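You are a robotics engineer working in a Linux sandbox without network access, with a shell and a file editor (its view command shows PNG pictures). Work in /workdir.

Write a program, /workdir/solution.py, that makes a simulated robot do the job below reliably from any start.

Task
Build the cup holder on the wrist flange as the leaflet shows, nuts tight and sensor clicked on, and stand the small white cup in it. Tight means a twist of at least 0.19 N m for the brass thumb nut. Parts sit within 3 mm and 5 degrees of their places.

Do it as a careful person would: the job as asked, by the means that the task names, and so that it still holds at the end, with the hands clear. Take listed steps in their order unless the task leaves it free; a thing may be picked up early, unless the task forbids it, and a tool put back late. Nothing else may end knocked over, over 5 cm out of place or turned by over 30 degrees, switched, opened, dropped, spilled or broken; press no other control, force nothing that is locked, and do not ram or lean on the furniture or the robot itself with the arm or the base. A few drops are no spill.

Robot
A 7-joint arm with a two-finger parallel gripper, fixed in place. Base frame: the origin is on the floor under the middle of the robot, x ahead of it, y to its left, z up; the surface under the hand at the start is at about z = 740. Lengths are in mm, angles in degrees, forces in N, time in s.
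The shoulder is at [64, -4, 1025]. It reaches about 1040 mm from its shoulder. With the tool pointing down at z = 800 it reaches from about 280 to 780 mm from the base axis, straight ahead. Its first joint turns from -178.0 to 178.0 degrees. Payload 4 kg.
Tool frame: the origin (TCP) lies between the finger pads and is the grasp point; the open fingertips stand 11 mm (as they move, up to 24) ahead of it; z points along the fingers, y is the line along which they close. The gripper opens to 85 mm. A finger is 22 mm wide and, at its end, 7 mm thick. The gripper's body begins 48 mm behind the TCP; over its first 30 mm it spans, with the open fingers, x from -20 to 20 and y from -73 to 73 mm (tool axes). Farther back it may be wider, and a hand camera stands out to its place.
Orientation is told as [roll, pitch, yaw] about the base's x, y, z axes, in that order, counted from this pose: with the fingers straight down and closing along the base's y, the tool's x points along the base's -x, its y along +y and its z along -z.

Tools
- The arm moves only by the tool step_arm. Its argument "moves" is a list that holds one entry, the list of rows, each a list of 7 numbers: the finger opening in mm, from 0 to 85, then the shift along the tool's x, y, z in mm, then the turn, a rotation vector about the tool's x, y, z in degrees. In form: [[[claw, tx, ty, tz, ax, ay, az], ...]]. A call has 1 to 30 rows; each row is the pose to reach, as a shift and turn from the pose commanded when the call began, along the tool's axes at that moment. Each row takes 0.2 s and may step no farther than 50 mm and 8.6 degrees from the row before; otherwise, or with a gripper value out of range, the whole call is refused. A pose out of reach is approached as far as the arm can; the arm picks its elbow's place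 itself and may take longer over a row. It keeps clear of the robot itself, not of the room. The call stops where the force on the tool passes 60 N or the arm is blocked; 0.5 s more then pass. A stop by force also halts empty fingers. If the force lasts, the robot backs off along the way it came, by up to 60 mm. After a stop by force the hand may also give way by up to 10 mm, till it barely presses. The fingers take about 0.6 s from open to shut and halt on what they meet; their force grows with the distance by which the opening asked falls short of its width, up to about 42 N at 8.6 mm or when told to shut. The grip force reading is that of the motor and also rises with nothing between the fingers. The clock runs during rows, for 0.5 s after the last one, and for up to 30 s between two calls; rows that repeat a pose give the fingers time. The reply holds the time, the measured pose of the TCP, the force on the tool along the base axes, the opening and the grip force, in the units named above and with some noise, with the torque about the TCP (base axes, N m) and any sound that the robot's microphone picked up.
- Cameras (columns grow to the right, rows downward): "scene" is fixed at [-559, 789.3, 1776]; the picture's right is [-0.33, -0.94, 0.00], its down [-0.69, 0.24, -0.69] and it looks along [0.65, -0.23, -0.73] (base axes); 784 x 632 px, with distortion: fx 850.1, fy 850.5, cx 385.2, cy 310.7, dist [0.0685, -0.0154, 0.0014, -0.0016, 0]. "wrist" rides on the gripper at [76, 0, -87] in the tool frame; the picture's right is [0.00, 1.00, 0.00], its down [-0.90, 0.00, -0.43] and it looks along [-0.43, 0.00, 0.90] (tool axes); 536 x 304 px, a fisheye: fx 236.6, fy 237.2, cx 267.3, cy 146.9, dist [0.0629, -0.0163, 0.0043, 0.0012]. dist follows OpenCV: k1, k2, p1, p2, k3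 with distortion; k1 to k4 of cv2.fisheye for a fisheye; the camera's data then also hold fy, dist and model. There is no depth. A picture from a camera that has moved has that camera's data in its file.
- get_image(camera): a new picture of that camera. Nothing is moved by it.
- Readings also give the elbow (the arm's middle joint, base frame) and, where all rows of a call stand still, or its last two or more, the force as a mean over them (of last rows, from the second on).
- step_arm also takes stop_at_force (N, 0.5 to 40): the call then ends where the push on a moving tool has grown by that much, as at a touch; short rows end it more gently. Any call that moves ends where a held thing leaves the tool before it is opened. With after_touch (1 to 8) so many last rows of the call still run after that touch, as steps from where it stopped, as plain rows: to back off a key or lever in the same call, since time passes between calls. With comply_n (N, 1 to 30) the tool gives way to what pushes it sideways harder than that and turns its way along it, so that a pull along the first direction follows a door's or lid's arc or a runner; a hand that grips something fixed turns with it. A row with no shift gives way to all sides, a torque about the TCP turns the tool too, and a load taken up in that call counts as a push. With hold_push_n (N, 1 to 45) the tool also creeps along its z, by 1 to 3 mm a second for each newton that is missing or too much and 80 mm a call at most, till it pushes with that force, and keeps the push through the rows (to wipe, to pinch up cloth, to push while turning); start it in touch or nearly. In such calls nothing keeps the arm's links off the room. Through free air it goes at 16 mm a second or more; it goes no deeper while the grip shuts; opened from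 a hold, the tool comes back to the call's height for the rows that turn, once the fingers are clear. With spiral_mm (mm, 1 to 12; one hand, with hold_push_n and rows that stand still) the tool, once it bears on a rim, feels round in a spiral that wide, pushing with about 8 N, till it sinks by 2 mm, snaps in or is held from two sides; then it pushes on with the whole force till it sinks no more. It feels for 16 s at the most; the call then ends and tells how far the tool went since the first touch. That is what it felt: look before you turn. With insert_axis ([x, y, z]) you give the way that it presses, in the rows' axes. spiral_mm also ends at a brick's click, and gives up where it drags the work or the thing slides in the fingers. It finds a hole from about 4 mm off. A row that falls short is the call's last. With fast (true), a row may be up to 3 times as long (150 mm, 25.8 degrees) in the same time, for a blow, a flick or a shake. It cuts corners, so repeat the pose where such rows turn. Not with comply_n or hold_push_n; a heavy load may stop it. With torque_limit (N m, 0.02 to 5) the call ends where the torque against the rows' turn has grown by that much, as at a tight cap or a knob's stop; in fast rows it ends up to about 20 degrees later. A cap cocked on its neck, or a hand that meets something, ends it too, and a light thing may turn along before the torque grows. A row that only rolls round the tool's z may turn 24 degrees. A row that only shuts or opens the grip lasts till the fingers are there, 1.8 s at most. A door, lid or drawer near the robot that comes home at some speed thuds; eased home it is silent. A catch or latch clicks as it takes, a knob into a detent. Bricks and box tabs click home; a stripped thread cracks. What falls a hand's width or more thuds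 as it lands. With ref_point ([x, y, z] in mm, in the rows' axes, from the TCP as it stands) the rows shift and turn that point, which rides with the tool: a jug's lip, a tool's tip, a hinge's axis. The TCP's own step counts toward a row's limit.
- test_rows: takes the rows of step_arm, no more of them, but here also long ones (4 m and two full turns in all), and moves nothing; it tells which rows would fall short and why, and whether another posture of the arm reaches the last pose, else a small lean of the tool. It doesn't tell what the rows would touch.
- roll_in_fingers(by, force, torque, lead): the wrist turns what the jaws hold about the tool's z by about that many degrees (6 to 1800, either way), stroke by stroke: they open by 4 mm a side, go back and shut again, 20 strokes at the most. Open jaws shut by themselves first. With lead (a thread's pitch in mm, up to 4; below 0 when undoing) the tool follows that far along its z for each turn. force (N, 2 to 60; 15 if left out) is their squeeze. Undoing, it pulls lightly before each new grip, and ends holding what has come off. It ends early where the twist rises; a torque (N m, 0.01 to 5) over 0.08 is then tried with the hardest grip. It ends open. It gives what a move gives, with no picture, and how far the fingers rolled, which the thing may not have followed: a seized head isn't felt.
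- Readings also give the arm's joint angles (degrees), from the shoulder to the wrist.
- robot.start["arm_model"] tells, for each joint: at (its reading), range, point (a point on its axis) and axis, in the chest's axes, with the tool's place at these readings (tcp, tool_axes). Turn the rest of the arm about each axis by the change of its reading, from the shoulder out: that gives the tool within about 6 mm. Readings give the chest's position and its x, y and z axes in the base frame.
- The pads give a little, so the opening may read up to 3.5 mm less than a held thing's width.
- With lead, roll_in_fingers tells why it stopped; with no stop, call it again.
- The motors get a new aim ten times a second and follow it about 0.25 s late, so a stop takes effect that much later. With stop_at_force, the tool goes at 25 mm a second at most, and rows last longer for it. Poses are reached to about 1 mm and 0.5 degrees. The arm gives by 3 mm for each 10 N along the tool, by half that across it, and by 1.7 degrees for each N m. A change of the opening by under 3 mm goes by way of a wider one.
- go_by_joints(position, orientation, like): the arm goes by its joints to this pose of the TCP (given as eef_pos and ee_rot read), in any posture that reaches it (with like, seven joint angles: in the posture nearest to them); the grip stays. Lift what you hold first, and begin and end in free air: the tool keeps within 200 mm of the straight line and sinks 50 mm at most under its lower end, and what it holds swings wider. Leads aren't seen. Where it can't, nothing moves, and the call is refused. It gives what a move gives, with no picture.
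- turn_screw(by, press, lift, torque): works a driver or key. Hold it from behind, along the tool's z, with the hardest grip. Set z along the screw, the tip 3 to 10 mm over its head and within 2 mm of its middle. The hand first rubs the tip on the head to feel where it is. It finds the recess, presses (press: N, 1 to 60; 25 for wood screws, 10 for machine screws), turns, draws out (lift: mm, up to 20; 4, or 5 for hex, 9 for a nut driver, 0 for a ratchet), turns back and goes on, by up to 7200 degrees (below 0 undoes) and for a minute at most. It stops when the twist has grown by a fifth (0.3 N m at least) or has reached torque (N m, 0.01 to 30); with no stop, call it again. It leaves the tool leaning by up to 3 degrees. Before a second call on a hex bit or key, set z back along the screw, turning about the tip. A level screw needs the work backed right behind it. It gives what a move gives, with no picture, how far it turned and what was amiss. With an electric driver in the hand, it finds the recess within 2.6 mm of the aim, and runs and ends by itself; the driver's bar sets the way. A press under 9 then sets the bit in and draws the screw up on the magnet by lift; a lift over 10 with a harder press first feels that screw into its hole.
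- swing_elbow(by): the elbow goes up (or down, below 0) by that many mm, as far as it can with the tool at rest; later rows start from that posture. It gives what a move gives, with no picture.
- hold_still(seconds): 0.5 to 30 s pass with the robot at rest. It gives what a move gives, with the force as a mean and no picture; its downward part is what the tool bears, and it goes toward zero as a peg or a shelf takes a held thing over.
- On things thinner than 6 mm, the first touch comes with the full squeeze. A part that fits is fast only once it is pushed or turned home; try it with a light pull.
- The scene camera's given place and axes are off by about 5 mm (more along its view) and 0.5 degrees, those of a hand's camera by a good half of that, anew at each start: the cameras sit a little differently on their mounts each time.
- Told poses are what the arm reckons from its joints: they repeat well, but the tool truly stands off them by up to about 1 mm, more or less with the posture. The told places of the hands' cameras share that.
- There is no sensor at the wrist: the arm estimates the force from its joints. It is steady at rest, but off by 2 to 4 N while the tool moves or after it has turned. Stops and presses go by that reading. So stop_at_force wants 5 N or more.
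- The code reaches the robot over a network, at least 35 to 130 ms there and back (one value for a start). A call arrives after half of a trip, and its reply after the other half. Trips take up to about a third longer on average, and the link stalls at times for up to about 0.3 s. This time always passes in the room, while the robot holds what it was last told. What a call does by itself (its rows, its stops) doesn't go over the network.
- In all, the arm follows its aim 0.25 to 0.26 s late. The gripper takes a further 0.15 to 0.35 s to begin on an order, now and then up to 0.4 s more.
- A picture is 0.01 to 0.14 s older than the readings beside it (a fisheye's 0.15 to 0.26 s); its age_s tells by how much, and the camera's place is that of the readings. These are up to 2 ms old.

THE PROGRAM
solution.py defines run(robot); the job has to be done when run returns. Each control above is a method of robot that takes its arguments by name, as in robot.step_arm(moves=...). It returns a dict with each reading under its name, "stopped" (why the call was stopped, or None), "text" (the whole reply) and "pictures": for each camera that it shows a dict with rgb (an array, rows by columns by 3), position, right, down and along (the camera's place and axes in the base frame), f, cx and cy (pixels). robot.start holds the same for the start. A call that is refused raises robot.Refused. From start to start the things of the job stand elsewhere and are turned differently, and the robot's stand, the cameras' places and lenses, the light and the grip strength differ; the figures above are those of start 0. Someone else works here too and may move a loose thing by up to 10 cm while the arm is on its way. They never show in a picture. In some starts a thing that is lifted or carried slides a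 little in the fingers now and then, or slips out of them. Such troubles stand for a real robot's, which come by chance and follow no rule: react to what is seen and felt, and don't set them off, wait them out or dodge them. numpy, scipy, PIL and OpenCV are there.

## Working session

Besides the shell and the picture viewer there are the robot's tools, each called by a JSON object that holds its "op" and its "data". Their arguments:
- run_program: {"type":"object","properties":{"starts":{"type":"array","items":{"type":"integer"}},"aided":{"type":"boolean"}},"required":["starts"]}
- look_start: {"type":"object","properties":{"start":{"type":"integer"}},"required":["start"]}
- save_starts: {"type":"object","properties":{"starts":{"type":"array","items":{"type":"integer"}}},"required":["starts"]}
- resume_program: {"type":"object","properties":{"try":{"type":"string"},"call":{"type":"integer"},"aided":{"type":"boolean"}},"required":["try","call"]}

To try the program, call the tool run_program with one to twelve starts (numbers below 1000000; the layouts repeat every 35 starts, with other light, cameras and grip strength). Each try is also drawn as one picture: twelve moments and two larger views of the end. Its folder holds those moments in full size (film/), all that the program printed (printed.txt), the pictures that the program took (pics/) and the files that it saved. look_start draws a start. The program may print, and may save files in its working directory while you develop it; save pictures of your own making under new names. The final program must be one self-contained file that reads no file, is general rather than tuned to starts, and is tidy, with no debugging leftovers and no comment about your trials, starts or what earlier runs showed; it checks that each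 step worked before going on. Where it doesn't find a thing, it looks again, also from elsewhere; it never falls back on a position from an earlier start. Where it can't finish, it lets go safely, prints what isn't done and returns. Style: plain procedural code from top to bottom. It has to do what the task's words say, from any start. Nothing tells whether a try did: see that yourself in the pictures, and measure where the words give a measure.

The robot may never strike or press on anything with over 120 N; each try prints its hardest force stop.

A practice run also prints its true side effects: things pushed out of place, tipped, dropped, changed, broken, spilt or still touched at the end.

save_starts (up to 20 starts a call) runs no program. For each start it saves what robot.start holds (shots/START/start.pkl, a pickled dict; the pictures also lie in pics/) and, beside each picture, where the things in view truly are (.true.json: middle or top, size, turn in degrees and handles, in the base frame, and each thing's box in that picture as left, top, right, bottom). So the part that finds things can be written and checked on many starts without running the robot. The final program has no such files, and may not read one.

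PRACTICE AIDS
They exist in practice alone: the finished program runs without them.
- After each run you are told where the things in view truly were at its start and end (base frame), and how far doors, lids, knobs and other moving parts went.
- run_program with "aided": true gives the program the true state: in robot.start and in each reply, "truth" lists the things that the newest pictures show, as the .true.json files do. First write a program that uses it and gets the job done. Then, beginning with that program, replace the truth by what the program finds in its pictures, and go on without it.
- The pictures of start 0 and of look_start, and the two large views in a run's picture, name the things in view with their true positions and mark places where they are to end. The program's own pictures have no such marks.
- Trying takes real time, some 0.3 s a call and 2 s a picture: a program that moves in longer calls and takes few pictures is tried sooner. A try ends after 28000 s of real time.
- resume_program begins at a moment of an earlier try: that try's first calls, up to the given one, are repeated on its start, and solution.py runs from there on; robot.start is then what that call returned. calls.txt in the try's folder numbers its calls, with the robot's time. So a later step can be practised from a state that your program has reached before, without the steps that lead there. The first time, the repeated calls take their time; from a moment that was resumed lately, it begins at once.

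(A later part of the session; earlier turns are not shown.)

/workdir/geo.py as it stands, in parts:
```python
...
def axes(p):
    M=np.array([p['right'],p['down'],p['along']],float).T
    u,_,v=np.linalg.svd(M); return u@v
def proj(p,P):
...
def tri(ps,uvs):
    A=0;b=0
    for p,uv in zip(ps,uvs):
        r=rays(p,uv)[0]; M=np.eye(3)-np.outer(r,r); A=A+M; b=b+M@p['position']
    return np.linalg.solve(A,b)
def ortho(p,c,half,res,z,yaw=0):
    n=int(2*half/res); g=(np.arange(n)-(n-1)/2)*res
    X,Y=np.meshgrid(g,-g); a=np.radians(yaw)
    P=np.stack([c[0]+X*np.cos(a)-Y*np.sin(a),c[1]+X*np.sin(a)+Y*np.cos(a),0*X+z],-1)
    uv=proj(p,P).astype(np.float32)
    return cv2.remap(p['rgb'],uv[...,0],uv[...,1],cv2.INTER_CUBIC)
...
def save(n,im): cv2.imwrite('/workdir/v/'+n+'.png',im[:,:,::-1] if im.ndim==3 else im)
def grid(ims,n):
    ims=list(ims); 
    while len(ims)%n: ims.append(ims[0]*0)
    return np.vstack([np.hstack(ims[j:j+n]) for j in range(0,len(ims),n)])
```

{"op": "run_program", "data": {"starts": [0], "aided": true}}

```text
start 0: the program ran to its end; ended at 203 s after 186 calls; force stops 0; side effects: none; picture: runs/005_start0/film.png
truly, at the start (base frame, mm): brass centring pin middle [255.0, 834.0, 760.0], turned -40.0 degrees; black spacer plate middle [277.0, 401.0, 746.0], turned 169.0 degrees; beige ring arm middle [90.0, 648.0, 750.0], turned 76.0 degrees; blue ring liner middle [479.0, 391.0, 752.0], turned -124.0 degrees; small white vanilla cup middle [400.0, 280.0, 781.0], turned -135.0 degrees; brass thumb nut middle [318.0, 605.0, 747.0], turned -83.0 degrees; brass thumb nut middle [521.0, 320.0, 747.0], turned -49.0 degrees; orange cup sensor middle [476.0, 235.0, 751.0], turned -175.0 degrees; steel pin block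 middle [191.0, 502.0, 748.0], turned -45.0 degrees
truly, at the end (base frame, mm): brass centring pin middle [255.0, 834.0, 760.0], turned -40.0 degrees; black spacer plate middle [277.0, 401.0, 746.0], turned 169.0 degrees; beige ring arm middle [90.0, 648.0, 750.0], turned 76.0 degrees; blue ring liner middle [479.0, 391.0, 752.0], turned -124.0 degrees; small white vanilla cup middle [400.0, 280.0, 781.0], turned -135.0 degrees; brass thumb nut middle [318.0, 605.0, 747.0], turned -83.0 degrees; brass thumb nut middle [521.0, 320.0, 747.0], turned -49.0 degrees; orange cup sensor middle [476.0, 235.0, 751.0], turned -175.0 degrees; leaflet middle [531.0, 721.0, 873.0], turned -62.0 degrees; steel pin block middle [191.0, 502.0, 748.0], turned -45.0 degrees
 -44.7] [51.2, 27.0, 16.9, 101.1, -9.4, 53.0, 104.8] None
go [np.float64(476.0), np.float64(235.0), 900] -45 0 [476.5, 234.9, 899.9] [0.2, 0.0, -44.9] [39.7, 31.3, 16.0, 93.5, -10.0, 56.5, 114.7] None
go [np.float64(497.2132034355964), np.float64(213.78679656440357), 800] -45 0 [497.2, 214.2, 800.1] [0.0, 0.0, -44.9] [34.9, 41.2, 14.0, 97.3, -13.4, 43.1, 120.7] None
   held [497.1, 214.1, 800.2] [0.1, -0.1, -44.9] [-0.8, 0.4, -1.0] 85.2
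go [np.float64(525.4974746830583), np.float64(185.50252531694167), 800] -45 0 [525.5, 185.7, 799.7] [0.0, 0.1, -44.9] [30.6, 42.7, 14.5, 94.2, -14.0, 44.9, 125.3] None
   held [525.4, 185.7, 800.0] [0.1, -0.1, -44.9] [-1.2, 1.9, -0.9] 85.2
go [np.float64(454.7867965644036), np.float64(213.78679656440357), 850] -135 0 [454.9, 214.3, 850.8] [0.0, 0.2, -135.1] [55.8, 37.0, 41.9, 103.5, -31.1, 51.4, 45.3] None
   held [455.2, 214.0, 850.5] [0.0, 0.1, -134.9] [-2.1, 1.3, -1.5] 85.2
go [np.float64(476.0), np.float64(215.0), 850] -90 0 [476.3, 215.4, 850.1] [0.1, 0.0, -90.1] [46.4, 36.3, 29.3, 99.2, -22.0, 50.2, 82.4] None
   held [475.9, 215.4, 850.0] [0.1, 0.0, -90.2] [-1.9, 2.6, -1.4] 85.2
go [np.float64(476.0), np.float64(235.0), 900] -45 0 [475.8, 234.8, 900.7] [0.3, 0.0, -44.8] [41.2, 31.3, 18.2, 93.7, -11.3, 56.5, 115.9] None
go [np.float64(479.0), np.float64(391.0), 900] -45 0 [478.2, 392.1, 899.2] [-0.1, -0.2, -45.0] [52.6, 43.2, 18.4, 71.3, -13.3, 67.6, 101.2] None
go [np.float64(500.2132034355964), np.float64(369.7867965644036), 850] -45 0 [500.1, 370.6, 850.5] [0.1, 0.1, -45.0] [48.7, 46.4, 16.7, 74.5, -13.9, 61.0, 104.8] None
   held [500.1, 370.1, 850.6] [0.1, 0.0, -45.0] [1.2, 1.2, -0.9] 85.2
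go [np.float64(528.4974746830583), np.float64(341.50252531694167), 850] -45 0 [528.4, 341.8, 850.5] [0.1, 0.1, -45.0] [44.3, 46.9, 16.2, 73.3, -13.5, 61.5, 108.4] None
   held [528.3, 341.5, 850.0] [0.1, 0.0, -45.1] [-1.2, 0.9, -0.3] 85.2
go [np.float64(457.7867965644036), np.float64(369.7867965644036), 850] -135 0 [457.4, 370.6, 850.2] [-0.2, 0.1, -135.0] [64.6, 46.6, 39.8, 83.0, -32.0, 61.9, 26.5] None
   held [457.8, 370.2, 850.1] [-0.2, 0.0, -134.8] [-0.5, 1.1, -1.8] 85.2
go [np.float64(479.0), np.float64(371.0), 850] -90 0 [479.7, 371.3, 850.3] [0.0, -0.1, -90.1] [56.7, 46.2, 28.4, 78.5, -23.0, 61.1, 65.3] None
   held [478.9, 371.5, 850.6] [0.1, -0.1, -90.0] [-1.1, 0.6, -1.0] 85.2
go [np.float64(479.0), np.float64(391.0), 900] -45 0 [478.7, 391.4, 900.6] [0.1, 0.2, -44.9] [52.0, 42.9, 17.8, 71.5, -13.3, 67.5, 101.4] None
```

```bash
cd /workdir; sed 's/np.float64(\([0-9.]\{1,6\}\)[0-9]*)/\1/g' runs/005_start0/printed.txt | head -50;  python3 -c "
from geo import *
L=pickle.load(open('runs/005_start0/log.pkl','rb'))
print([(i,l[0]) for i,l in enumerate(L)])
save('t',grid([l[3]['rgb'] for l in L if l[0]=='st']+[l[3]['rgb'] for l in L if l[0][0]=='f'],3))
for l in L[:3]: print({k:v for k,v in l[3].items() if k!='rgb'})
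"
```

```text
go [397.0, 511.0, 1000] 0 0 [396.5, 511.2, 1000.0] [-0.1, 0.0, -0.1] [55.0, 45.4, -4.0, 46.8, 2.9, 88.0, 122.0] None
   held [396.9, 511.0, 999.6] [0.0, 0.0, 0.0] [0.4, 0.8, 0.0] 85.2
dict_keys(['stopped', 'text', 'taken', 'truth', 'pictures'])
go [425.19, 521.26, 895] 20 0 [425.1, 521.3, 895.8] [0.0, 0.2, 20.1] [51.4, 52.7, -8.9, 51.7, 7.2, 76.2, 141.6] None
   held [425.0, 521.1, 895.4] [-0.1, 0.2, 20.0] [1.1, 2.2, -1.2] 85.2
go [418.21, 489.78, 895] -45 0 [417.9, 489.9, 894.7] [-0.1, 0.2, -45.1] [56.0, 47.5, 5.3, 62.0, -4.4, 70.8, 83.9] None
   held [418.3, 489.9, 894.7] [-0.1, 0.2, -45.0] [-0.7, 1.5, -1.7] 85.2
go [397.0, 481.0, 895] -90 0 [396.3, 481.3, 895.5] [0.0, 0.1, -89.8] [63.1, 45.0, 16.6, 68.1, -12.5, 68.5, 43.6] None
   held [396.9, 481.2, 895.3] [0.0, 0.1, -89.9] [-0.7, 1.1, -0.9] 85.2
go [375.78, 489.78, 895] -135 0 [375.1, 489.7, 895.1] [-0.2, 0.1, -135.2] [70.9, 45.5, 27.7, 69.9, -21.0, 69.2, 1.8] None
   held [375.7, 489.5, 894.9] [-0.2, 0.1, -135.0] [-2.6, 1.6, -0.2] 85.2
go [368.80, 521.26, 895] -200 0 [368.1, 521.6, 895.0] [-0.1, -0.1, 159.8] [77.6, 51.4, 41.7, 63.5, -32.6, 75.9, -59.9] None
   held [368.6, 521.3, 895.1] [-0.1, -0.1, 160.0] [-2.8, 0.1, -1.6] 85.2
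go [397.0, 541.0, 895] -270 0 [397.6, 540.2, 895.0] [0.1, -0.1, 89.7] [76.9, 58.6, 53.7, 53.5, -43.9, 84.5, -126.6] None
   held [397.0, 540.5, 894.8] [0.2, -0.1, 89.9] [-0.7, -0.2, 0.3] 85.2
go [368.80, 521.26, 895] -200 0 [368.9, 520.9, 895.8] [-0.1, -0.1, 160.2] [77.8, 51.5, 42.6, 63.4, -33.2, 76.3, -59.1] None
   held [368.9, 521.1, 895.5] [-0.1, -0.1, 160.0] [0.6, 0.3, -0.8] 85.2
go [375.78, 489.78, 895] -135 -15 [375.9, 489.8, 895.8] [-0.3, -15.0, -135.1] [64.3, 57.9, 26.8, 44.8, -23.2, 96.1, -0.7] None
   held [375.6, 490.1, 895.4] [-0.2, -15.0, -135.2] [-1.6, 0.3, -0.6] 85.2
go [397.0, 481.0, 895] -90 15 [396.9, 481.1, 895.8] [0.1, 15.0, -90.1] [57.6, 37.5, 12.9, 84.6, -23.6, 49.4, 55.8] None
   held [397.0, 481.2, 895.6] [0.1, 15.0, -90.2] [-1.9, -0.5, -1.0] 85.2
go [418.21, 489.78, 895] -45 25 [418.4, 489.5, 894.6] [-0.1, 25.2, -45.0] [38.2, 48.7, -6.2, 65.8, -22.1, 68.5, 101.3] None
   held [418.5, 489.6, 895.1] [0.0, 25.2, -45.1] [0.3, 1.5, -1.2] 85.2
go [418.21, 489.78, 895] -45 -20 [418.1, 490.7, 895.2] [0.1, -20.0, -45.2] [70.0, 52.5, 16.2, 56.0, 6.8, 77.7, 73.7] None
   held [418.1, 490.5, 894.8] [0.1, -20.0, -45.1] [-0.8, 1.2, -0.7] 85.2
go [397.0, 511.0, 900] -45 0 [396.5, 511.5, 900.5] [0.2, -0.1, -45.0] [59.7, 47.8, 6.8, 60.2, -5.2, 72.0, 81.6] None
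go [250, 650, 850] -45 0 [249.5, 649.8, 850.0] [0.1, -0.3, -45.0] [76.1, 61.4, 7.7, 40.8, -6.6, 78.1, 63.9] None
go [250, 650, 850] -45 0 [249.6, 649.8, 850.5] [0.2, -0.1, -45.0] [76.0, 61.2, 7.6, 41.2, -6.7, 77.8, 64.1] None
   held [249.6, 649.7, 850.5] [0.2, -0.1, -45.0] [-0.5, -0.5, -0.3] 85.2
   held [249.6, 649.8, 850.5] [0.2, -0.1, -45.0] [-0.6, -0.3, -0.1] 85.2
go [250, 650, 850] -45 0 [249.6, 649.8, 850.5] [0.2, -0.1, -45.0] [76.0, 61.2, 7.6, 41.2, -6.7, 77.8, 64.1] None
go [250, 650, 850] -45 0 [249.6, 649.8, 850.5] [0.2, -0.1, -45.0] [76.0, 61.2, 7.6, 41.2, -6.7, 77.8, 64.1] None
   held [249.6, 649.8, 850.5] [0.2, -0.1, -45.0] [-0.8, -0.7, 0.6] 60.0
   held [249.6, 649.8, 850.5] [0.2, -0.1, -45.0] [-0.8, -0.8, 0.5] 60.0
go [250, 650, 850] -45 0 [249.6, 649.8, 850.5] [0.2, -0.1, -45.0] [76.0, 61.2, 7.6, 41.2, -6.7, 77.8, 64.1] None
go [250, 650, 850] -45 0 [249.6, 649.8, 850.5] [0.2, -0.1, -45.0] [76.0, 61.2, 7.6, 41.2, -6.7, 77.8, 64.1] None
   held [249.6, 649.8, 850.5] [0.2, -0.1, -45.0] [-0.9, -1.0, 0.2] 40.0
   held [249.6, 649.8, 850.5] [0.2, -0.1, -45.0] [-1.0, -0.9, 0.4] 40.0
go [250, 650, 850] -45 0 [249.6, 649.8, 850.5] [0.2, -0.1, -45.0] [76.0, 61.2, 7.6, 41.2, -6.7, 77.8, 64.1] None
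go [250, 650, 850] -45 0 [249.6, 649.8, 850.5] [0.2, -0.1, -45.0] [76.0, 61.2, 7.6, 41.2, -6.7, 77.8, 64.1] None
   held [249.6, 649.8, 850.5] [0.2, -0.1, -45.0] [-1.4, -1.0, 0.5] 25.2
   held [249.6, 649.8, 850.5] [0.2, -0.1, -45.0] [-2.0, -0.8, 0.3] 25.2
go [250, 650, 850] -45 0 [249.6, 649.8, 850.5] [0.2, -0.1, -45.0] [76.0, 61.2, 7.6, 41.2, -6.7, 77.8, 64.1] None
go [250, 650, 850] -45 0 [249.6, 649.8, 850.5] [0.2, -0.1, -45.0] [76.0, 61.2, 7.6, 41.2, -6.7, 77.8, 64.1] None
   held [249.6, 649.8, 850.5] [0.2, -0.1, -45.0] [-1.8, -1.0, 0.4] 12.0
   held [249.6, 649.8, 850.5] [0.2, -0.1, -45.0] [-1.9, -0.9, 0.6] 12.0
go [250, 650, 850] -45 0 [249.6, 649.8, 850.5] [0.2, -0.1, -45.0] [76.0, 61.2, 7.6, 41.2, -6.7, 77.8, 64.1] None
go [250, 650, 850] -45 0 [249.6, 649.8, 850.5] [0.2, -0.1, -45.0] [76.0, 61.2, 7.6, 41.2, -6.7, 77.8, 64.1] None
   held [249.6, 649.8, 850.5] [0.2, -0.1, -45.0] [-1.3, -0.1, 0.1] 0.0
   held [249.6, 649.8, 850.5] [0.2, -0.1, -45.0] [-1.2, 0.0, 0.1] 0.0
[(0, 'st'), (1, 'st'), (2, 'st'), (3, 'st'), (4, 'st'), (5, 'st'), (6, 'st'), (7, 'st'), (8, 'st'), (9, 'st'), (10, 'st'), (11, 'st'), (12, 'f85'), (13, 'F85'), (14, 'f60'), (15, 'F60'), (16, 'f40'), (17, 'F40'), (18, 'f25'), (19, 'F25'), (20, 'f12'), (21, 'F12'), (22, 'f0'), (23, 'F0'), (24, 'nut'), (25, 'nut'), (26, 'nut'), (27, 'nut'), (28, 'arm'), (29, 'arm'), (30, 'arm'), (31, 'arm'), (32, 'block'), (33, 'block'), (34, 'block'), (35, 'block'), (36, 'spacer'), (37, 'spacer'), (38, 'spacer'), (39, 'spacer'), (40, 'cup'), (41, 'cup'), (42, 'cup'), (43, 'cup'), (44, 'sensor'), (45, 'sensor'), (46, 'sensor'), (47, 'sensor'), (48, 'liner'), (49, 'liner'), (50, 'liner'), (51, 'liner')]
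{'position': array([ 320.6,  511.1, 1086. ]), 'right': array([2.e-04, 1.e+00, 8.e-04]), 'down': array([ 9.026e-01, -5.000e-04,  4.305e-01]), 'along': array([ 4.305e-01,  6.000e-04, -9.026e-01]), 'f': 236.6, 'cx': 267.3, 'cy': 146.9, 'fy': 237.2, 'dist': array([ 0.0629, -0.0163,  0.0043,  0.0012]), 'model': 'fisheye', 'age_s': 0.211}
{'position': array([353.5, 495.4, 981.7]), 'right': array([-0.3423,  0.9396, -0.0011]), 'down': array([0.849 , 0.3099, 0.428 ]), 'along': array([ 0.4024,  0.1456, -0.9038]), 'f': 236.6, 'cx': 267.3, 'cy': 146.9, 'fy': 237.2, 'dist': array([ 0.0629, -0.0163,  0.0043,  0.0012]), 'model': 'fisheye', 'age_s': 0.18}
{'position': array([364.8, 543.9, 981.1]), 'right': array([ 0.7068,  0.7074, -0.0015]), 'down': array([ 0.6403, -0.6388,  0.4265]), 'along': array([ 0.3008, -0.3025, -0.9045]), 'f': 236.6, 'cx': 267.3, 'cy': 146.9, 'fy': 237.2, 'dist': array([ 0.0629, -0.0163,  0.0043,  0.0012]), 'model': 'fisheye', 'age_s': 0.196}
```

View /workdir/v/t.png

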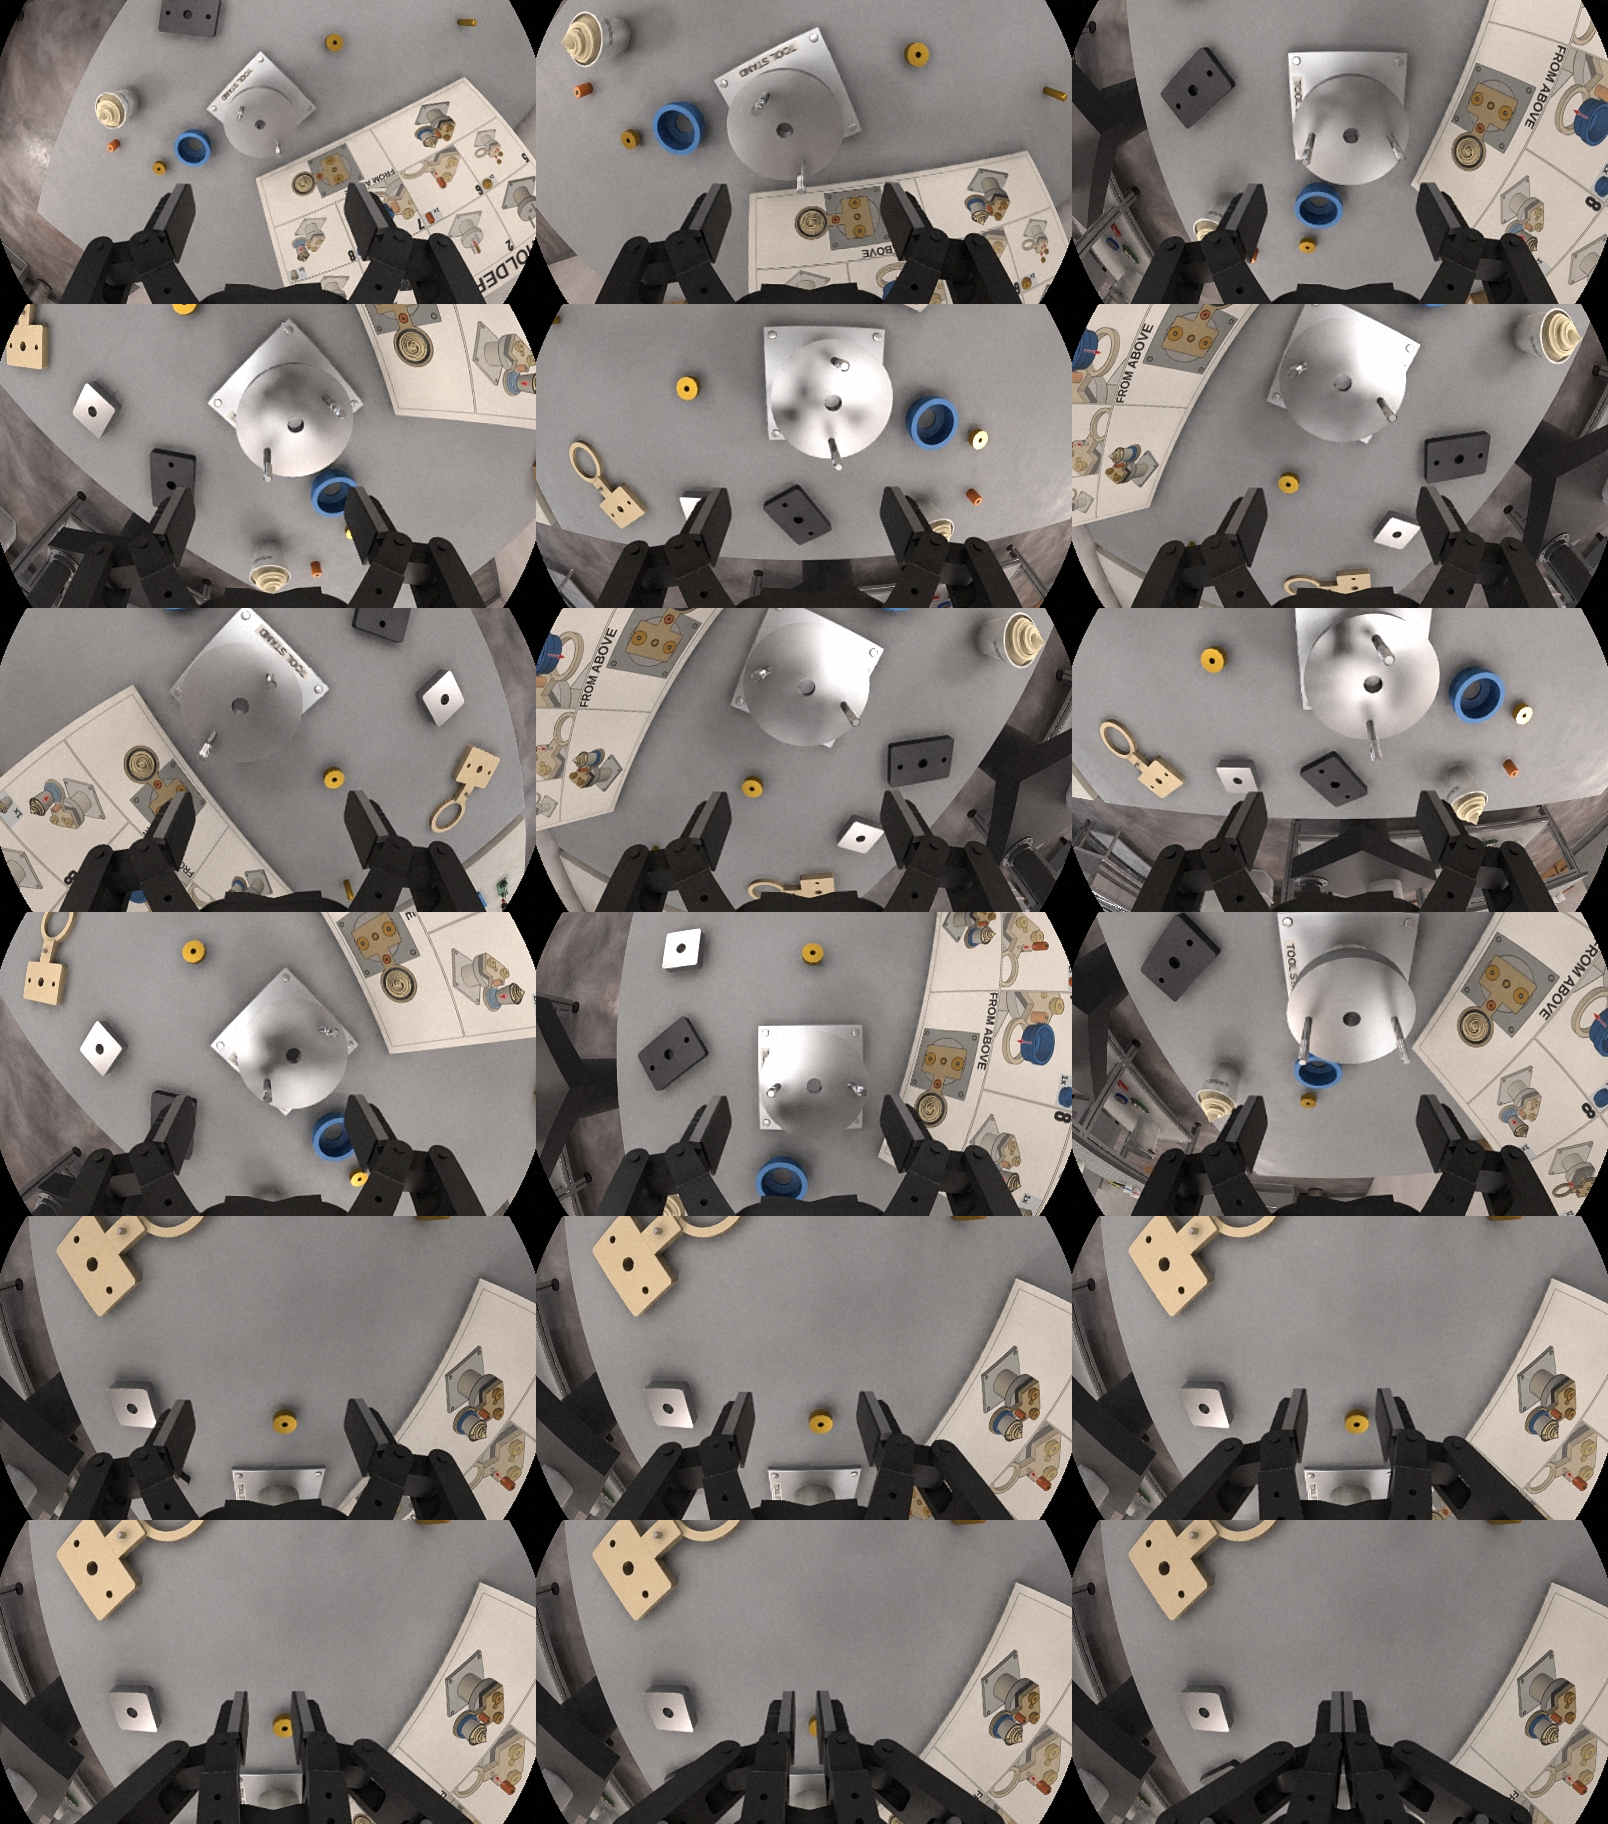

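```bash
cd /workdir; cat > t1.py <<'E'
from geo import *
L=pickle.load(open('runs/005_start0/log.pkl','rb'))
def gr(im,res,step=10):
    im=im.copy(); n=im.shape[0]
    for k in range(-20,21):
        x=int(round((n-1)/2+k*step/res))
        if 0<=x<n:
            for y in range(-20,21):
                y=int(round((n-1)/2+y*step/res))
                if 0<=y<n: cv2.circle(im,(x,y),1,(255,0,0),-1)
    return im
ims=[]
ims.append(gr(ortho(L[2][3],(397,511),64,.2,820,-45),.2))
ims.append(gr(ortho(L[6][3],(397,511),64,.2,748,-45),.2))
ims.append(gr(ortho(L[37][3],(277,401),64,.2,752,169),.2))
ims.append(gr(ortho(L[31][3],(90,648),96,.3,750,76),.3))
ims.append(gr(ortho(L[49][3],(479,391),32*1.28,.128,764,0),.128))
ims.append(gr(ortho(L[25][3],(318,605),32,.1,755,0),.1))
save('t',grid(ims,3))
E
python3 t1.py
```

```text
(no output)
```

View /workdir/v/t.png

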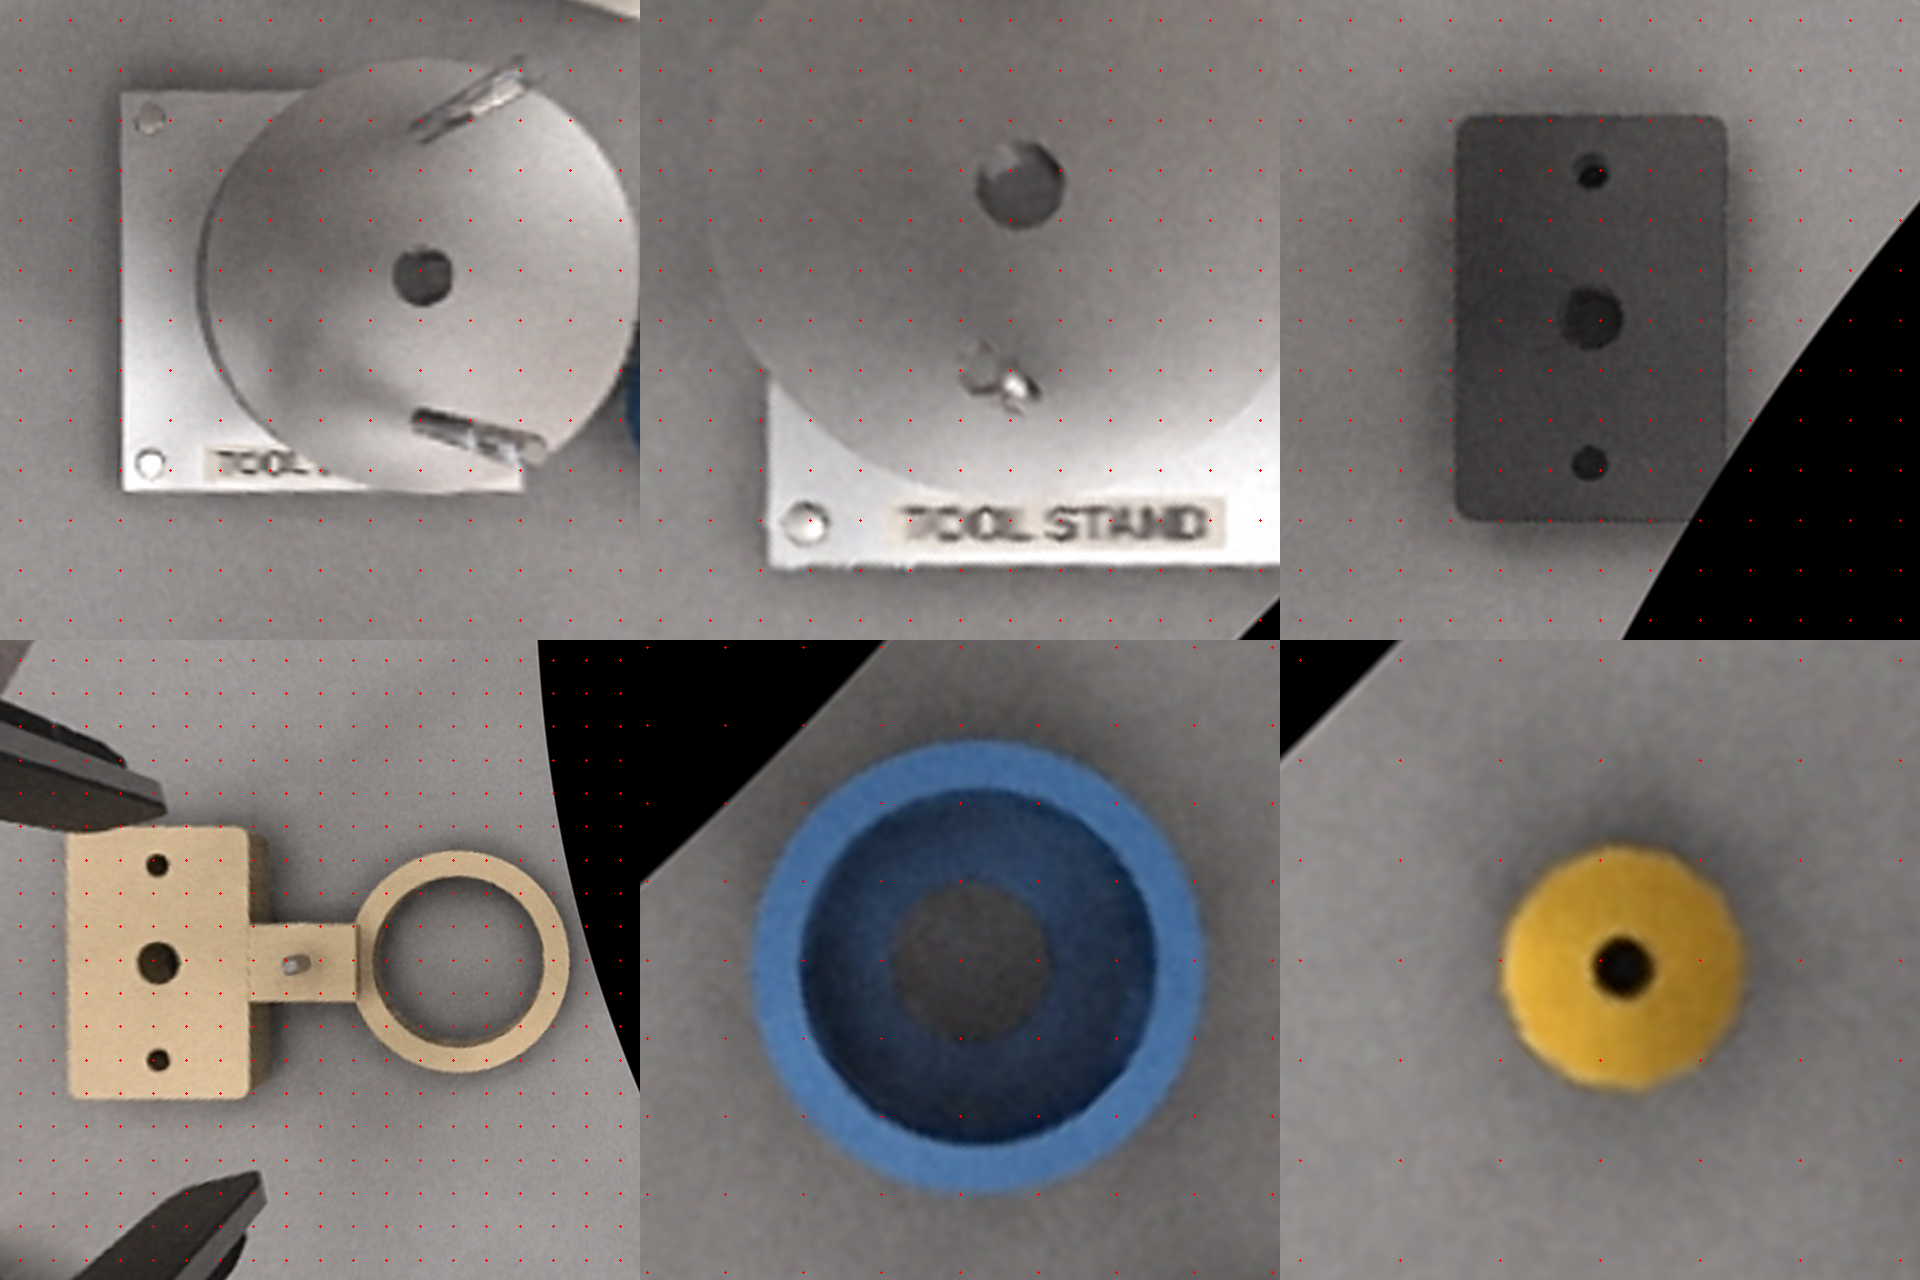

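```bash
cd /workdir; cat > efit.py <<'E'
from geo import *
from scipy.optimize import least_squares
from scipy.ndimage import map_coordinates
def circ(x,y,z,r,n=48,a0=0,a1=360):
    a=np.radians(np.linspace(a0,a1,n,endpoint=False))
    return np.c_[x+r*np.cos(a),y+r*np.sin(a),z+0*a,-np.sin(a),np.cos(a),0*a]
def seg(p,q,n=12):
    p,q=np.array(p,float),np.array(q,float); t=(np.arange(n)+.5)/n
    return np.c_[p+np.outer(t,q-p),np.tile((q-p)/np.linalg.norm(q-p),(n,1))]
def rect(x0,x1,y0,y1,z,c=4,n=14):
    return np.vstack([seg((x0+c,y0,z),(x1-c,y0,z),n),seg((x1,y0+c,z),(x1,y1-c,z),n),seg((x1-c,y1,z),(x0+c,y1,z),n),seg((x0,y1-c,z),(x0,y0+c,z),n)])
def place(C,x,y,yaw,z=0):
    R=Rot.from_euler('z',yaw,degrees=True).as_matrix()
    return np.c_[C[:,:3]@R.T+[x,y,z],C[:,3:]@R.T]
def fix(p,he):
    A=axes(p); q=dict(p); q['position']=p['position']+A@he[:3]
    A=A@Rot.from_rotvec(he[3:],degrees=True).as_matrix(); q['right'],q['down'],q['along']=A.T
    return q
def edges(p,C,reach):
    uv=proj(p,C[:,:3]); t=proj(p,C[:,:3]+.1*C[:,3:])-uv; t/=np.linalg.norm(t,axis=1)[:,None]+1e-9; n=np.c_[t[:,1],-t[:,0]]
    s=np.arange(-reach-1,reach+1.01,.25)
    im=p['rgb'].astype(np.float32); prof=0
    for k in (-1,0,1):
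        q=(uv[:,None]+k*t[:,None]+s[None,:,None]*n[:,None]).astype(np.float32)
        prof=prof+cv2.remap(im,q[...,0],q[...,1],cv2.INTER_CUBIC)/3
    g=np.linalg.norm(prof[:,6:]-prof[:,:-6],axis=2); s=s[3:-3]
    pk=(g[:,1:-1]>=g[:,:-2])&(g[:,1:-1]>g[:,2:])
    i=np.argmax(g[:,1:-1]*pk*np.exp(-.5*(s[1:-1]/reach)**2),1)+1; j=np.arange(len(i))
    a,b,c=g[j,i-1],g[j,i],g[j,i+1]; off=s[i]+.25*np.clip(.5*(a-c)/(a-2*b+c-1e-9),-1,1)
    h,w=im.shape[:2]
    ok=pk.any(1)&(uv[:,0]>3)&(uv[:,0]<w-4)&(uv[:,1]>3)&(uv[:,1]<h-4)
    return uv+off[:,None]*n,n,np.clip((b-8)/30,0,1)*ok
def fit(par,free,views,reaches=(8,6,4,3,2,1.5,1.5),show=None):
    par=dict(par)
    def he(P): return np.array([P['h%d'%i] for i in range(6)])
    for reach in reaches:
        obs=[edges(fix(p,he(par)),m(par,p),reach) for p,m in views]
        def res(x):
            P=dict(par); P.update(zip(free,x))
            return np.concatenate([((proj(fix(p,he(P)),m(P,p)[:,:3])-o[0])*o[1]).sum(1)*np.sqrt(o[2]) for (p,m),o in zip(views,obs)]+[1e-3*(x-np.array([par[k] for k in free]))])
        r=least_squares(res,[par[k] for k in free],loss='cauchy',f_scale=reach/4,max_nfev=8)
        par.update(zip(free,r.x))
    print('med',np.median(np.abs(r.fun[r.fun!=0])),{k:round(float(par[k]),2) for k in free})
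    if show:
        ims=[]
        for p,m in views:
            uv=proj(fix(p,he(par)),m(par,p)[:,:3]); c=np.median(uv,0); w=max(np.ptp(uv,axis=0).max()*.6,20); k=240/w
            M=np.array([[k,0,240-k*c[0]],[0,k,240-k*c[1]]]); im=cv2.warpAffine(p['rgb'],M,(480,480),flags=cv2.INTER_CUBIC)
            for u in uv@M[:,:2].T+M[:,2]: cv2.circle(im,(int(u[0]*16),int(u[1]*16)),16,(255,0,0),-1,cv2.LINE_AA,4)
            ims.append(im)
        save(show,grid(ims,4))
    return par
E
cat > t2.py <<'E'
from efit import *
L=pickle.load(open('runs/005_start0/log.pkl','rb'))
par=dict(h0=0,h1=0,h2=0,h3=0,h4=0,h5=0,sx=417.5,sy=503,syaw=-45,fz=802,fr=45,fh=6.3,bz=746,b=60,bo=51,br=4,boz=748)
def stand(P,p):
    return place(np.vstack([circ(0,0,P['fz'],P['fr'],72),circ(0,0,P['fz'],P['fh'],24),rect(-P['b'],P['b'],-P['b'],P['b'],P['bz'],1,20)]),P['sx'],P['sy'],P['syaw'])
for i in (2,3,4,6): 
    print(i)
ps=[L[i][3] for i in (2,3,4,6,10,11)]
print(tri(ps,[(1351-1072,135),(295,425-304),(833-536,403-304),(240,706-608),(814-536,1086-912),(1352-1072,1019-912)]))
par['sx'],par['sy'],par['fz']=tri(ps,[(1351-1072,135),(295,425-304),(833-536,403-304),(240,706-608),(814-536,1086-912),(1352-1072,1019-912)])
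V=[(L[i][3],stand) for i in range(12)]
par=fit(par,['h0','h1','h2','sx','sy','syaw','fz','bz'],V,(8,6,5))
par=fit(par,['h0','h1','h2','h3','h4','h5','sx','sy','syaw','fz','bz','fr','fh','b'],V,(4,3,2,1.5,1.5),show='t')
pickle.dump(par,open('par0.pkl','wb'))
E
python3 t2.py
```

```text
2
3
4
6
[416.58987816 503.00680854 823.59314083]
med 0.3313443680006783 {'h0': -0.37, 'h1': -0.05, 'h2': -5.69, 'sx': 417.36, 'sy': 502.29, 'syaw': -44.71, 'fz': 819.83, 'bz': 744.78}
med 0.14905518687506192 {'h0': -1.83, 'h1': -0.9, 'h2': -6.3, 'h3': -0.22, 'h4': 0.32, 'h5': 0.44, 'sx': 417.42, 'sy': 502.18, 'syaw': -45.13, 'fz': 819.18, 'bz': 746.31, 'fr': 45.28, 'fh': 6.25, 'b': 59.63}
```

View /workdir/v/t.png

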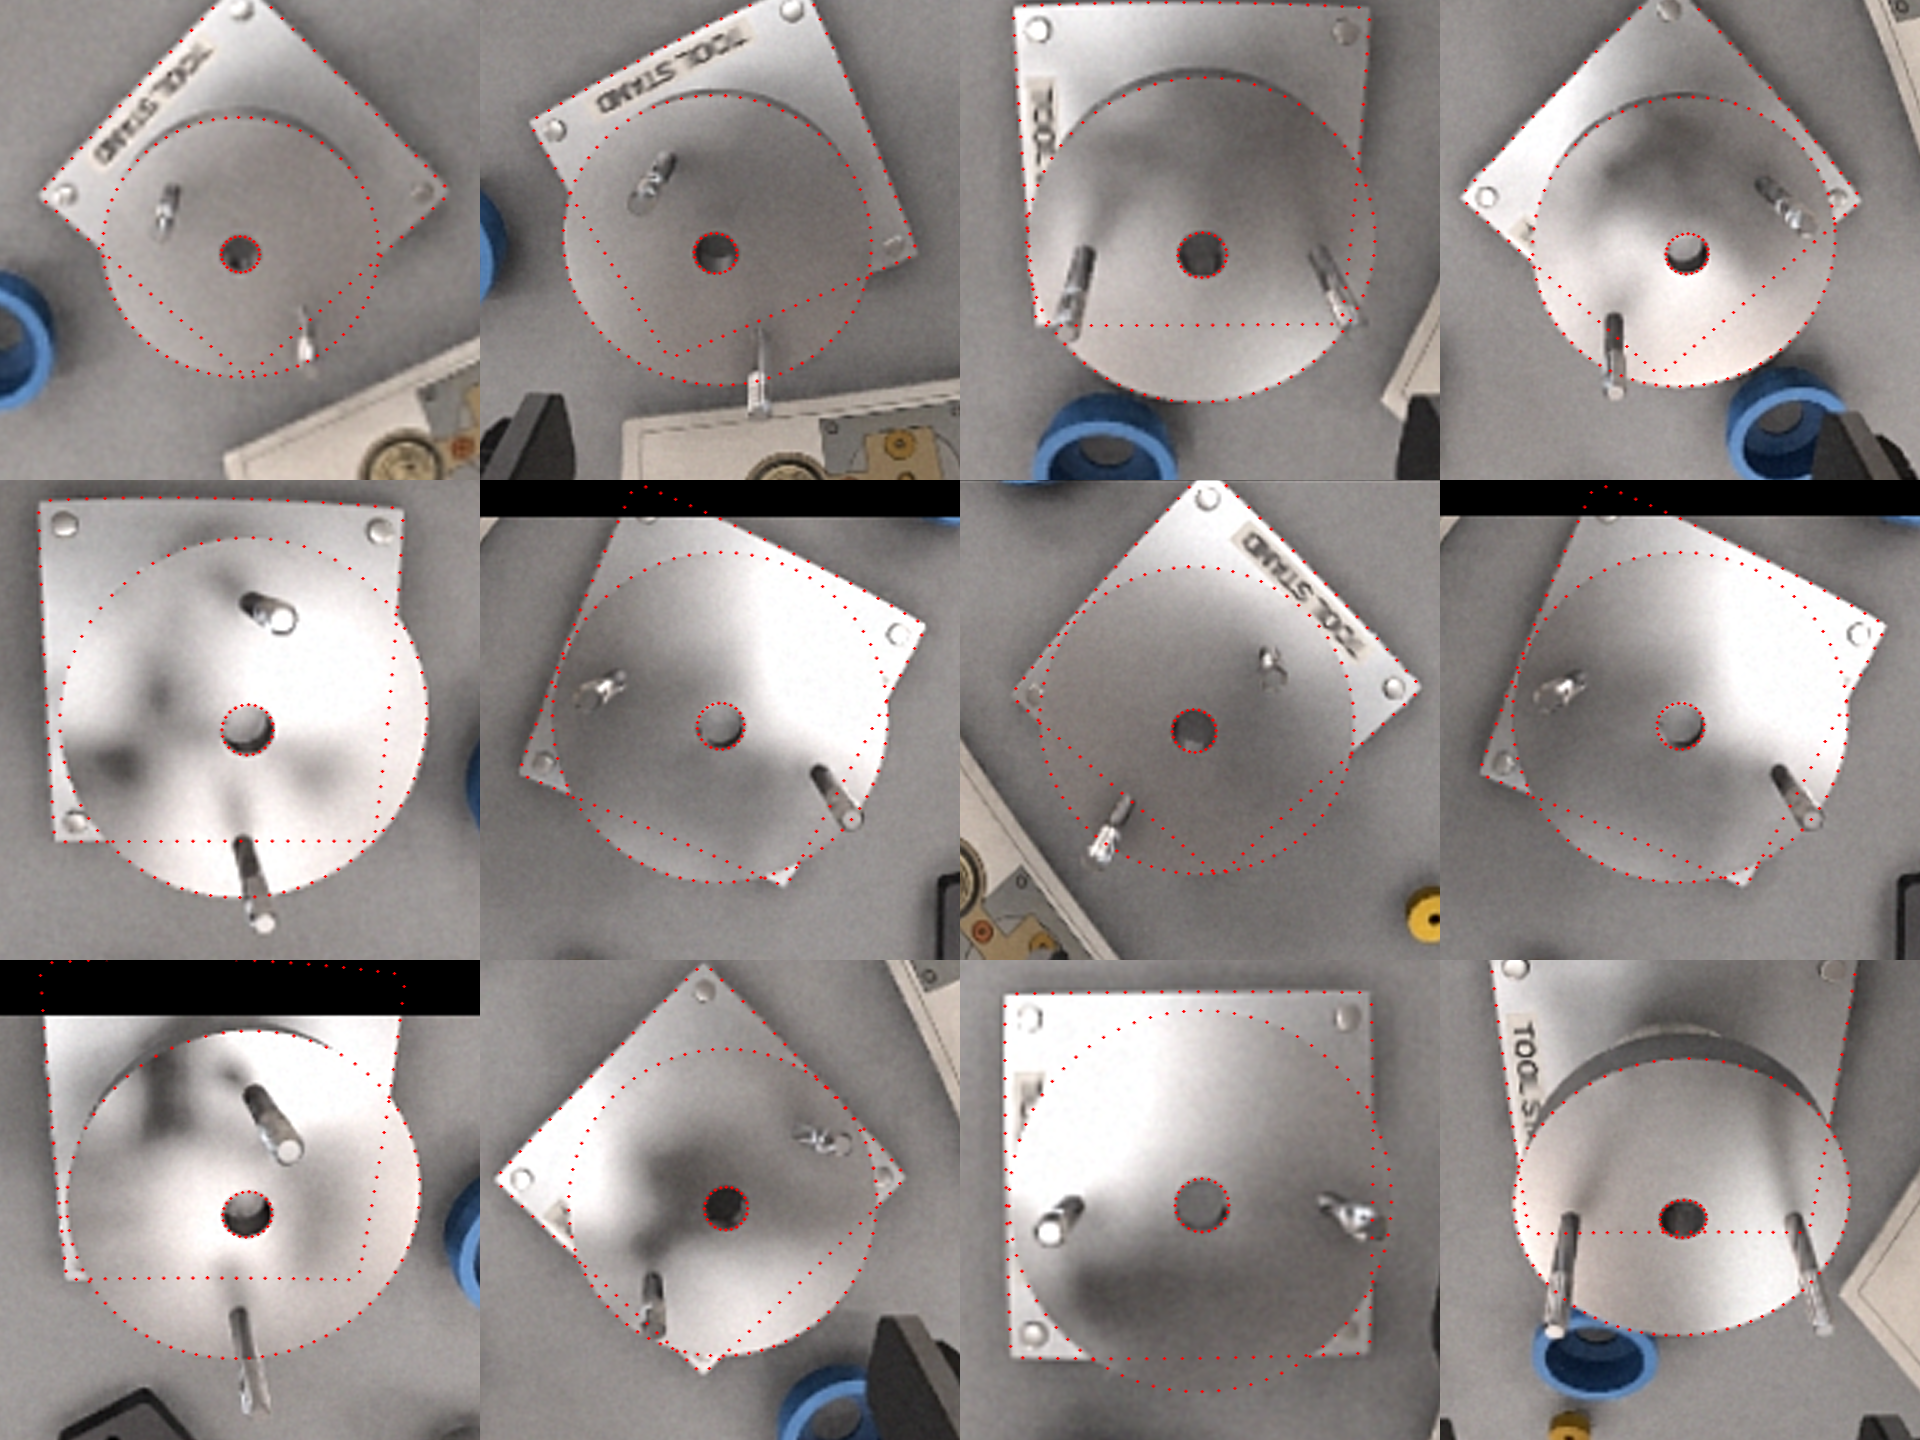

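```bash
cd /workdir; cat > t3.py <<'E'
from efit import *
L=pickle.load(open('runs/005_start0/log.pkl','rb'))
par=pickle.load(open('par0.pkl','rb'))
he=np.array([par['h%d'%i] for i in range(6)])
def sides(p,x,y,z0,z1,r0,r1,n=8):
    d=np.array([x,y])-fix(p,he)['position'][:2]; D=np.linalg.norm(d); d/=D; out=[]
    for s in (1,-1):
        k=min(r0/D,.99); v=s*np.array([-d[1],d[0]])*np.sqrt(1-k*k)-d*k
        out.append(seg([*(v*r0+[x,y]),z0],[*(v*r1+[x,y]),z1],n))
    return np.vstack(out)
par.update(sd=30,sr=3,sz=856,syaw2=-45)
def studs(P,p):
    out=[]
    for s in (1,-1):
        a=np.radians(P['syaw2']+90); x,y=P['sx']+s*P['sd']*np.cos(a),P['sy']+s*P['sd']*np.sin(a)
        out+=[circ(x,y,P['sz'],P['sr'],12),sides(p,x,y,822,P['sz']-2,P['sr'],P['sr'])]
    return np.vstack(out)
par=fit(par,['sd','sz','syaw2'],[(L[i][3],studs) for i in range(1,12)],(4,3,2))
par=fit(par,['sd','sz','syaw2','sr'],[(L[i][3],studs) for i in range(1,12)],(2,1.5,1.5),show='a')
par.update(ax=90-49.5*np.cos(np.radians(76)),ay=648-49.5*np.sin(np.radians(76)),ayaw=76,az=752,aw=28,al=42,ah=6.4,ah2=3.4,ad=30,nw=12,nl=60,rx=93,ro=34,ri=26,rz=748,px=44,pz=759,pr=2.5)
def arm(P,p):
    z=P['az']
    return place(np.vstack([circ(0,0,z,P['ah'],24),circ(0,P['ad'],z,P['ah2'],12),circ(0,-P['ad'],z,P['ah2'],12),rect(-P['aw'],P['aw'],-P['al'],P['al'],z),
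      seg((30,P['nw'],z),(58,P['nw'],z)),seg((30,-P['nw'],z),(58,-P['nw'],z)),seg((P['nl'],-10,z),(P['nl'],10,z)),circ(P['rx'],0,P['rz'],P['ro'],48,-150,150),circ(P['rx'],0,P['rz'],P['ri'],48),circ(P['px'],0,P['pz'],P['pr'],12)]),P['ax'],P['ay'],P['ayaw'])
V=[(L[i][3],arm) for i in range(28,32)]
par=fit(par,['ax','ay','ayaw','az'],V,(6,4,3))
par=fit(par,'ax ay ayaw az aw al ah ah2 ad nw nl rx ro ri rz px pz pr'.split(),V,(3,2,2,1.5),show='b')
par.update(ax=277,ay=401,ayaw=169)
def spc(P,p):
    z=P['az']
    return place(np.vstack([circ(0,0,z,P['ah'],24),circ(0,P['ad'],z,P['ah2'],12),circ(0,-P['ad'],z,P['ah2'],12),rect(-P['aw'],P['aw'],-P['al'],P['al'],z)]),P['ax'],P['ay'],P['ayaw'])
par=fit(par,'ax ay ayaw az aw al ah ah2 ad'.split(),[(L[i][3],spc) for i in range(36,40)],(3,2,2,1.5),show='c')
def two(P,p): return np.vstack([circ(P['x'],P['y'],P['z'],P['r']),circ(P['x'],P['y'],P['z2'],P['r2'],24)])
for n,i0,v in (('d',24,(318,605,755,12.3,755,3)),('e',48,(479,391,764,30,764,23.5)),('f',44,(476,235,762,8,763,2.5)),('g',40,(400,280,800,28.5,800,25))):
    par.update(zip('x y z r z2 r2'.split(),v))
    par=fit(par,'x y z r z2 r2'.split(),[(L[i][3],two) for i in range(i0,i0+4)],(3,2,2,1.5),show=n)
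m=np.vstack([cv2.imread(f'v/{k}.png')[:480] for k in 'abdfg']); cv2.imwrite('v/t.png',cv2.resize(m,None,fx=.8,fy=.8,interpolation=cv2.INTER_AREA))
E
python3 t3.py
```

```text
med 0.4420635473993068 {'sd': 30.18, 'sz': 855.94, 'syaw2': -45.24}
med 0.3366580248244232 {'sd': 30.15, 'sz': 856.05, 'syaw2': -45.38, 'sr': 2.83}
med 0.4686486852256463 {'ax': 77.68, 'ay': 601.05, 'ayaw': 75.57, 'az': 752.03}
med 0.15021273686532666 {'ax': 77.63, 'ay': 600.39, 'ayaw': 75.72, 'az': 751.19, 'aw': 28.1, 'al': 42.2, 'ah': 6.53, 'ah2': 3.43, 'ad': 30.2, 'nw': 11.96, 'nl': 61.11, 'rx': 92.58, 'ro': 35.21, 'ri': 27.32, 'rz': 747.47, 'px': 44.65, 'pz': 759.78, 'pr': 2.26}
med 0.1595822617580199 {'ax': 276.66, 'ay': 401.84, 'ayaw': 168.48, 'az': 751.41, 'aw': 28.13, 'al': 42.08, 'ah': 6.67, 'ah2': 3.52, 'ad': 30.13}
med 0.13730471394044882 {'x': 318.43, 'y': 605.5, 'z': 754.13, 'r': 12.31, 'z2': 754.17, 'r2': 3.04}
med 0.137093239315215 {'x': 479.41, 'y': 391.38, 'z': 763.99, 'r': 29.87, 'z2': 764.07, 'r2': 23.62}
med 0.21332736799053606 {'x': 476.16, 'y': 235.54, 'z': 762.3, 'r': 7.11, 'z2': 761.36, 'r2': 2.87}
med 0.18714854265700243 {'x': 399.92, 'y': 280.07, 'z': 794.04, 'r': 28.48, 'z2': 794.6, 'r2': 26.29}
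```

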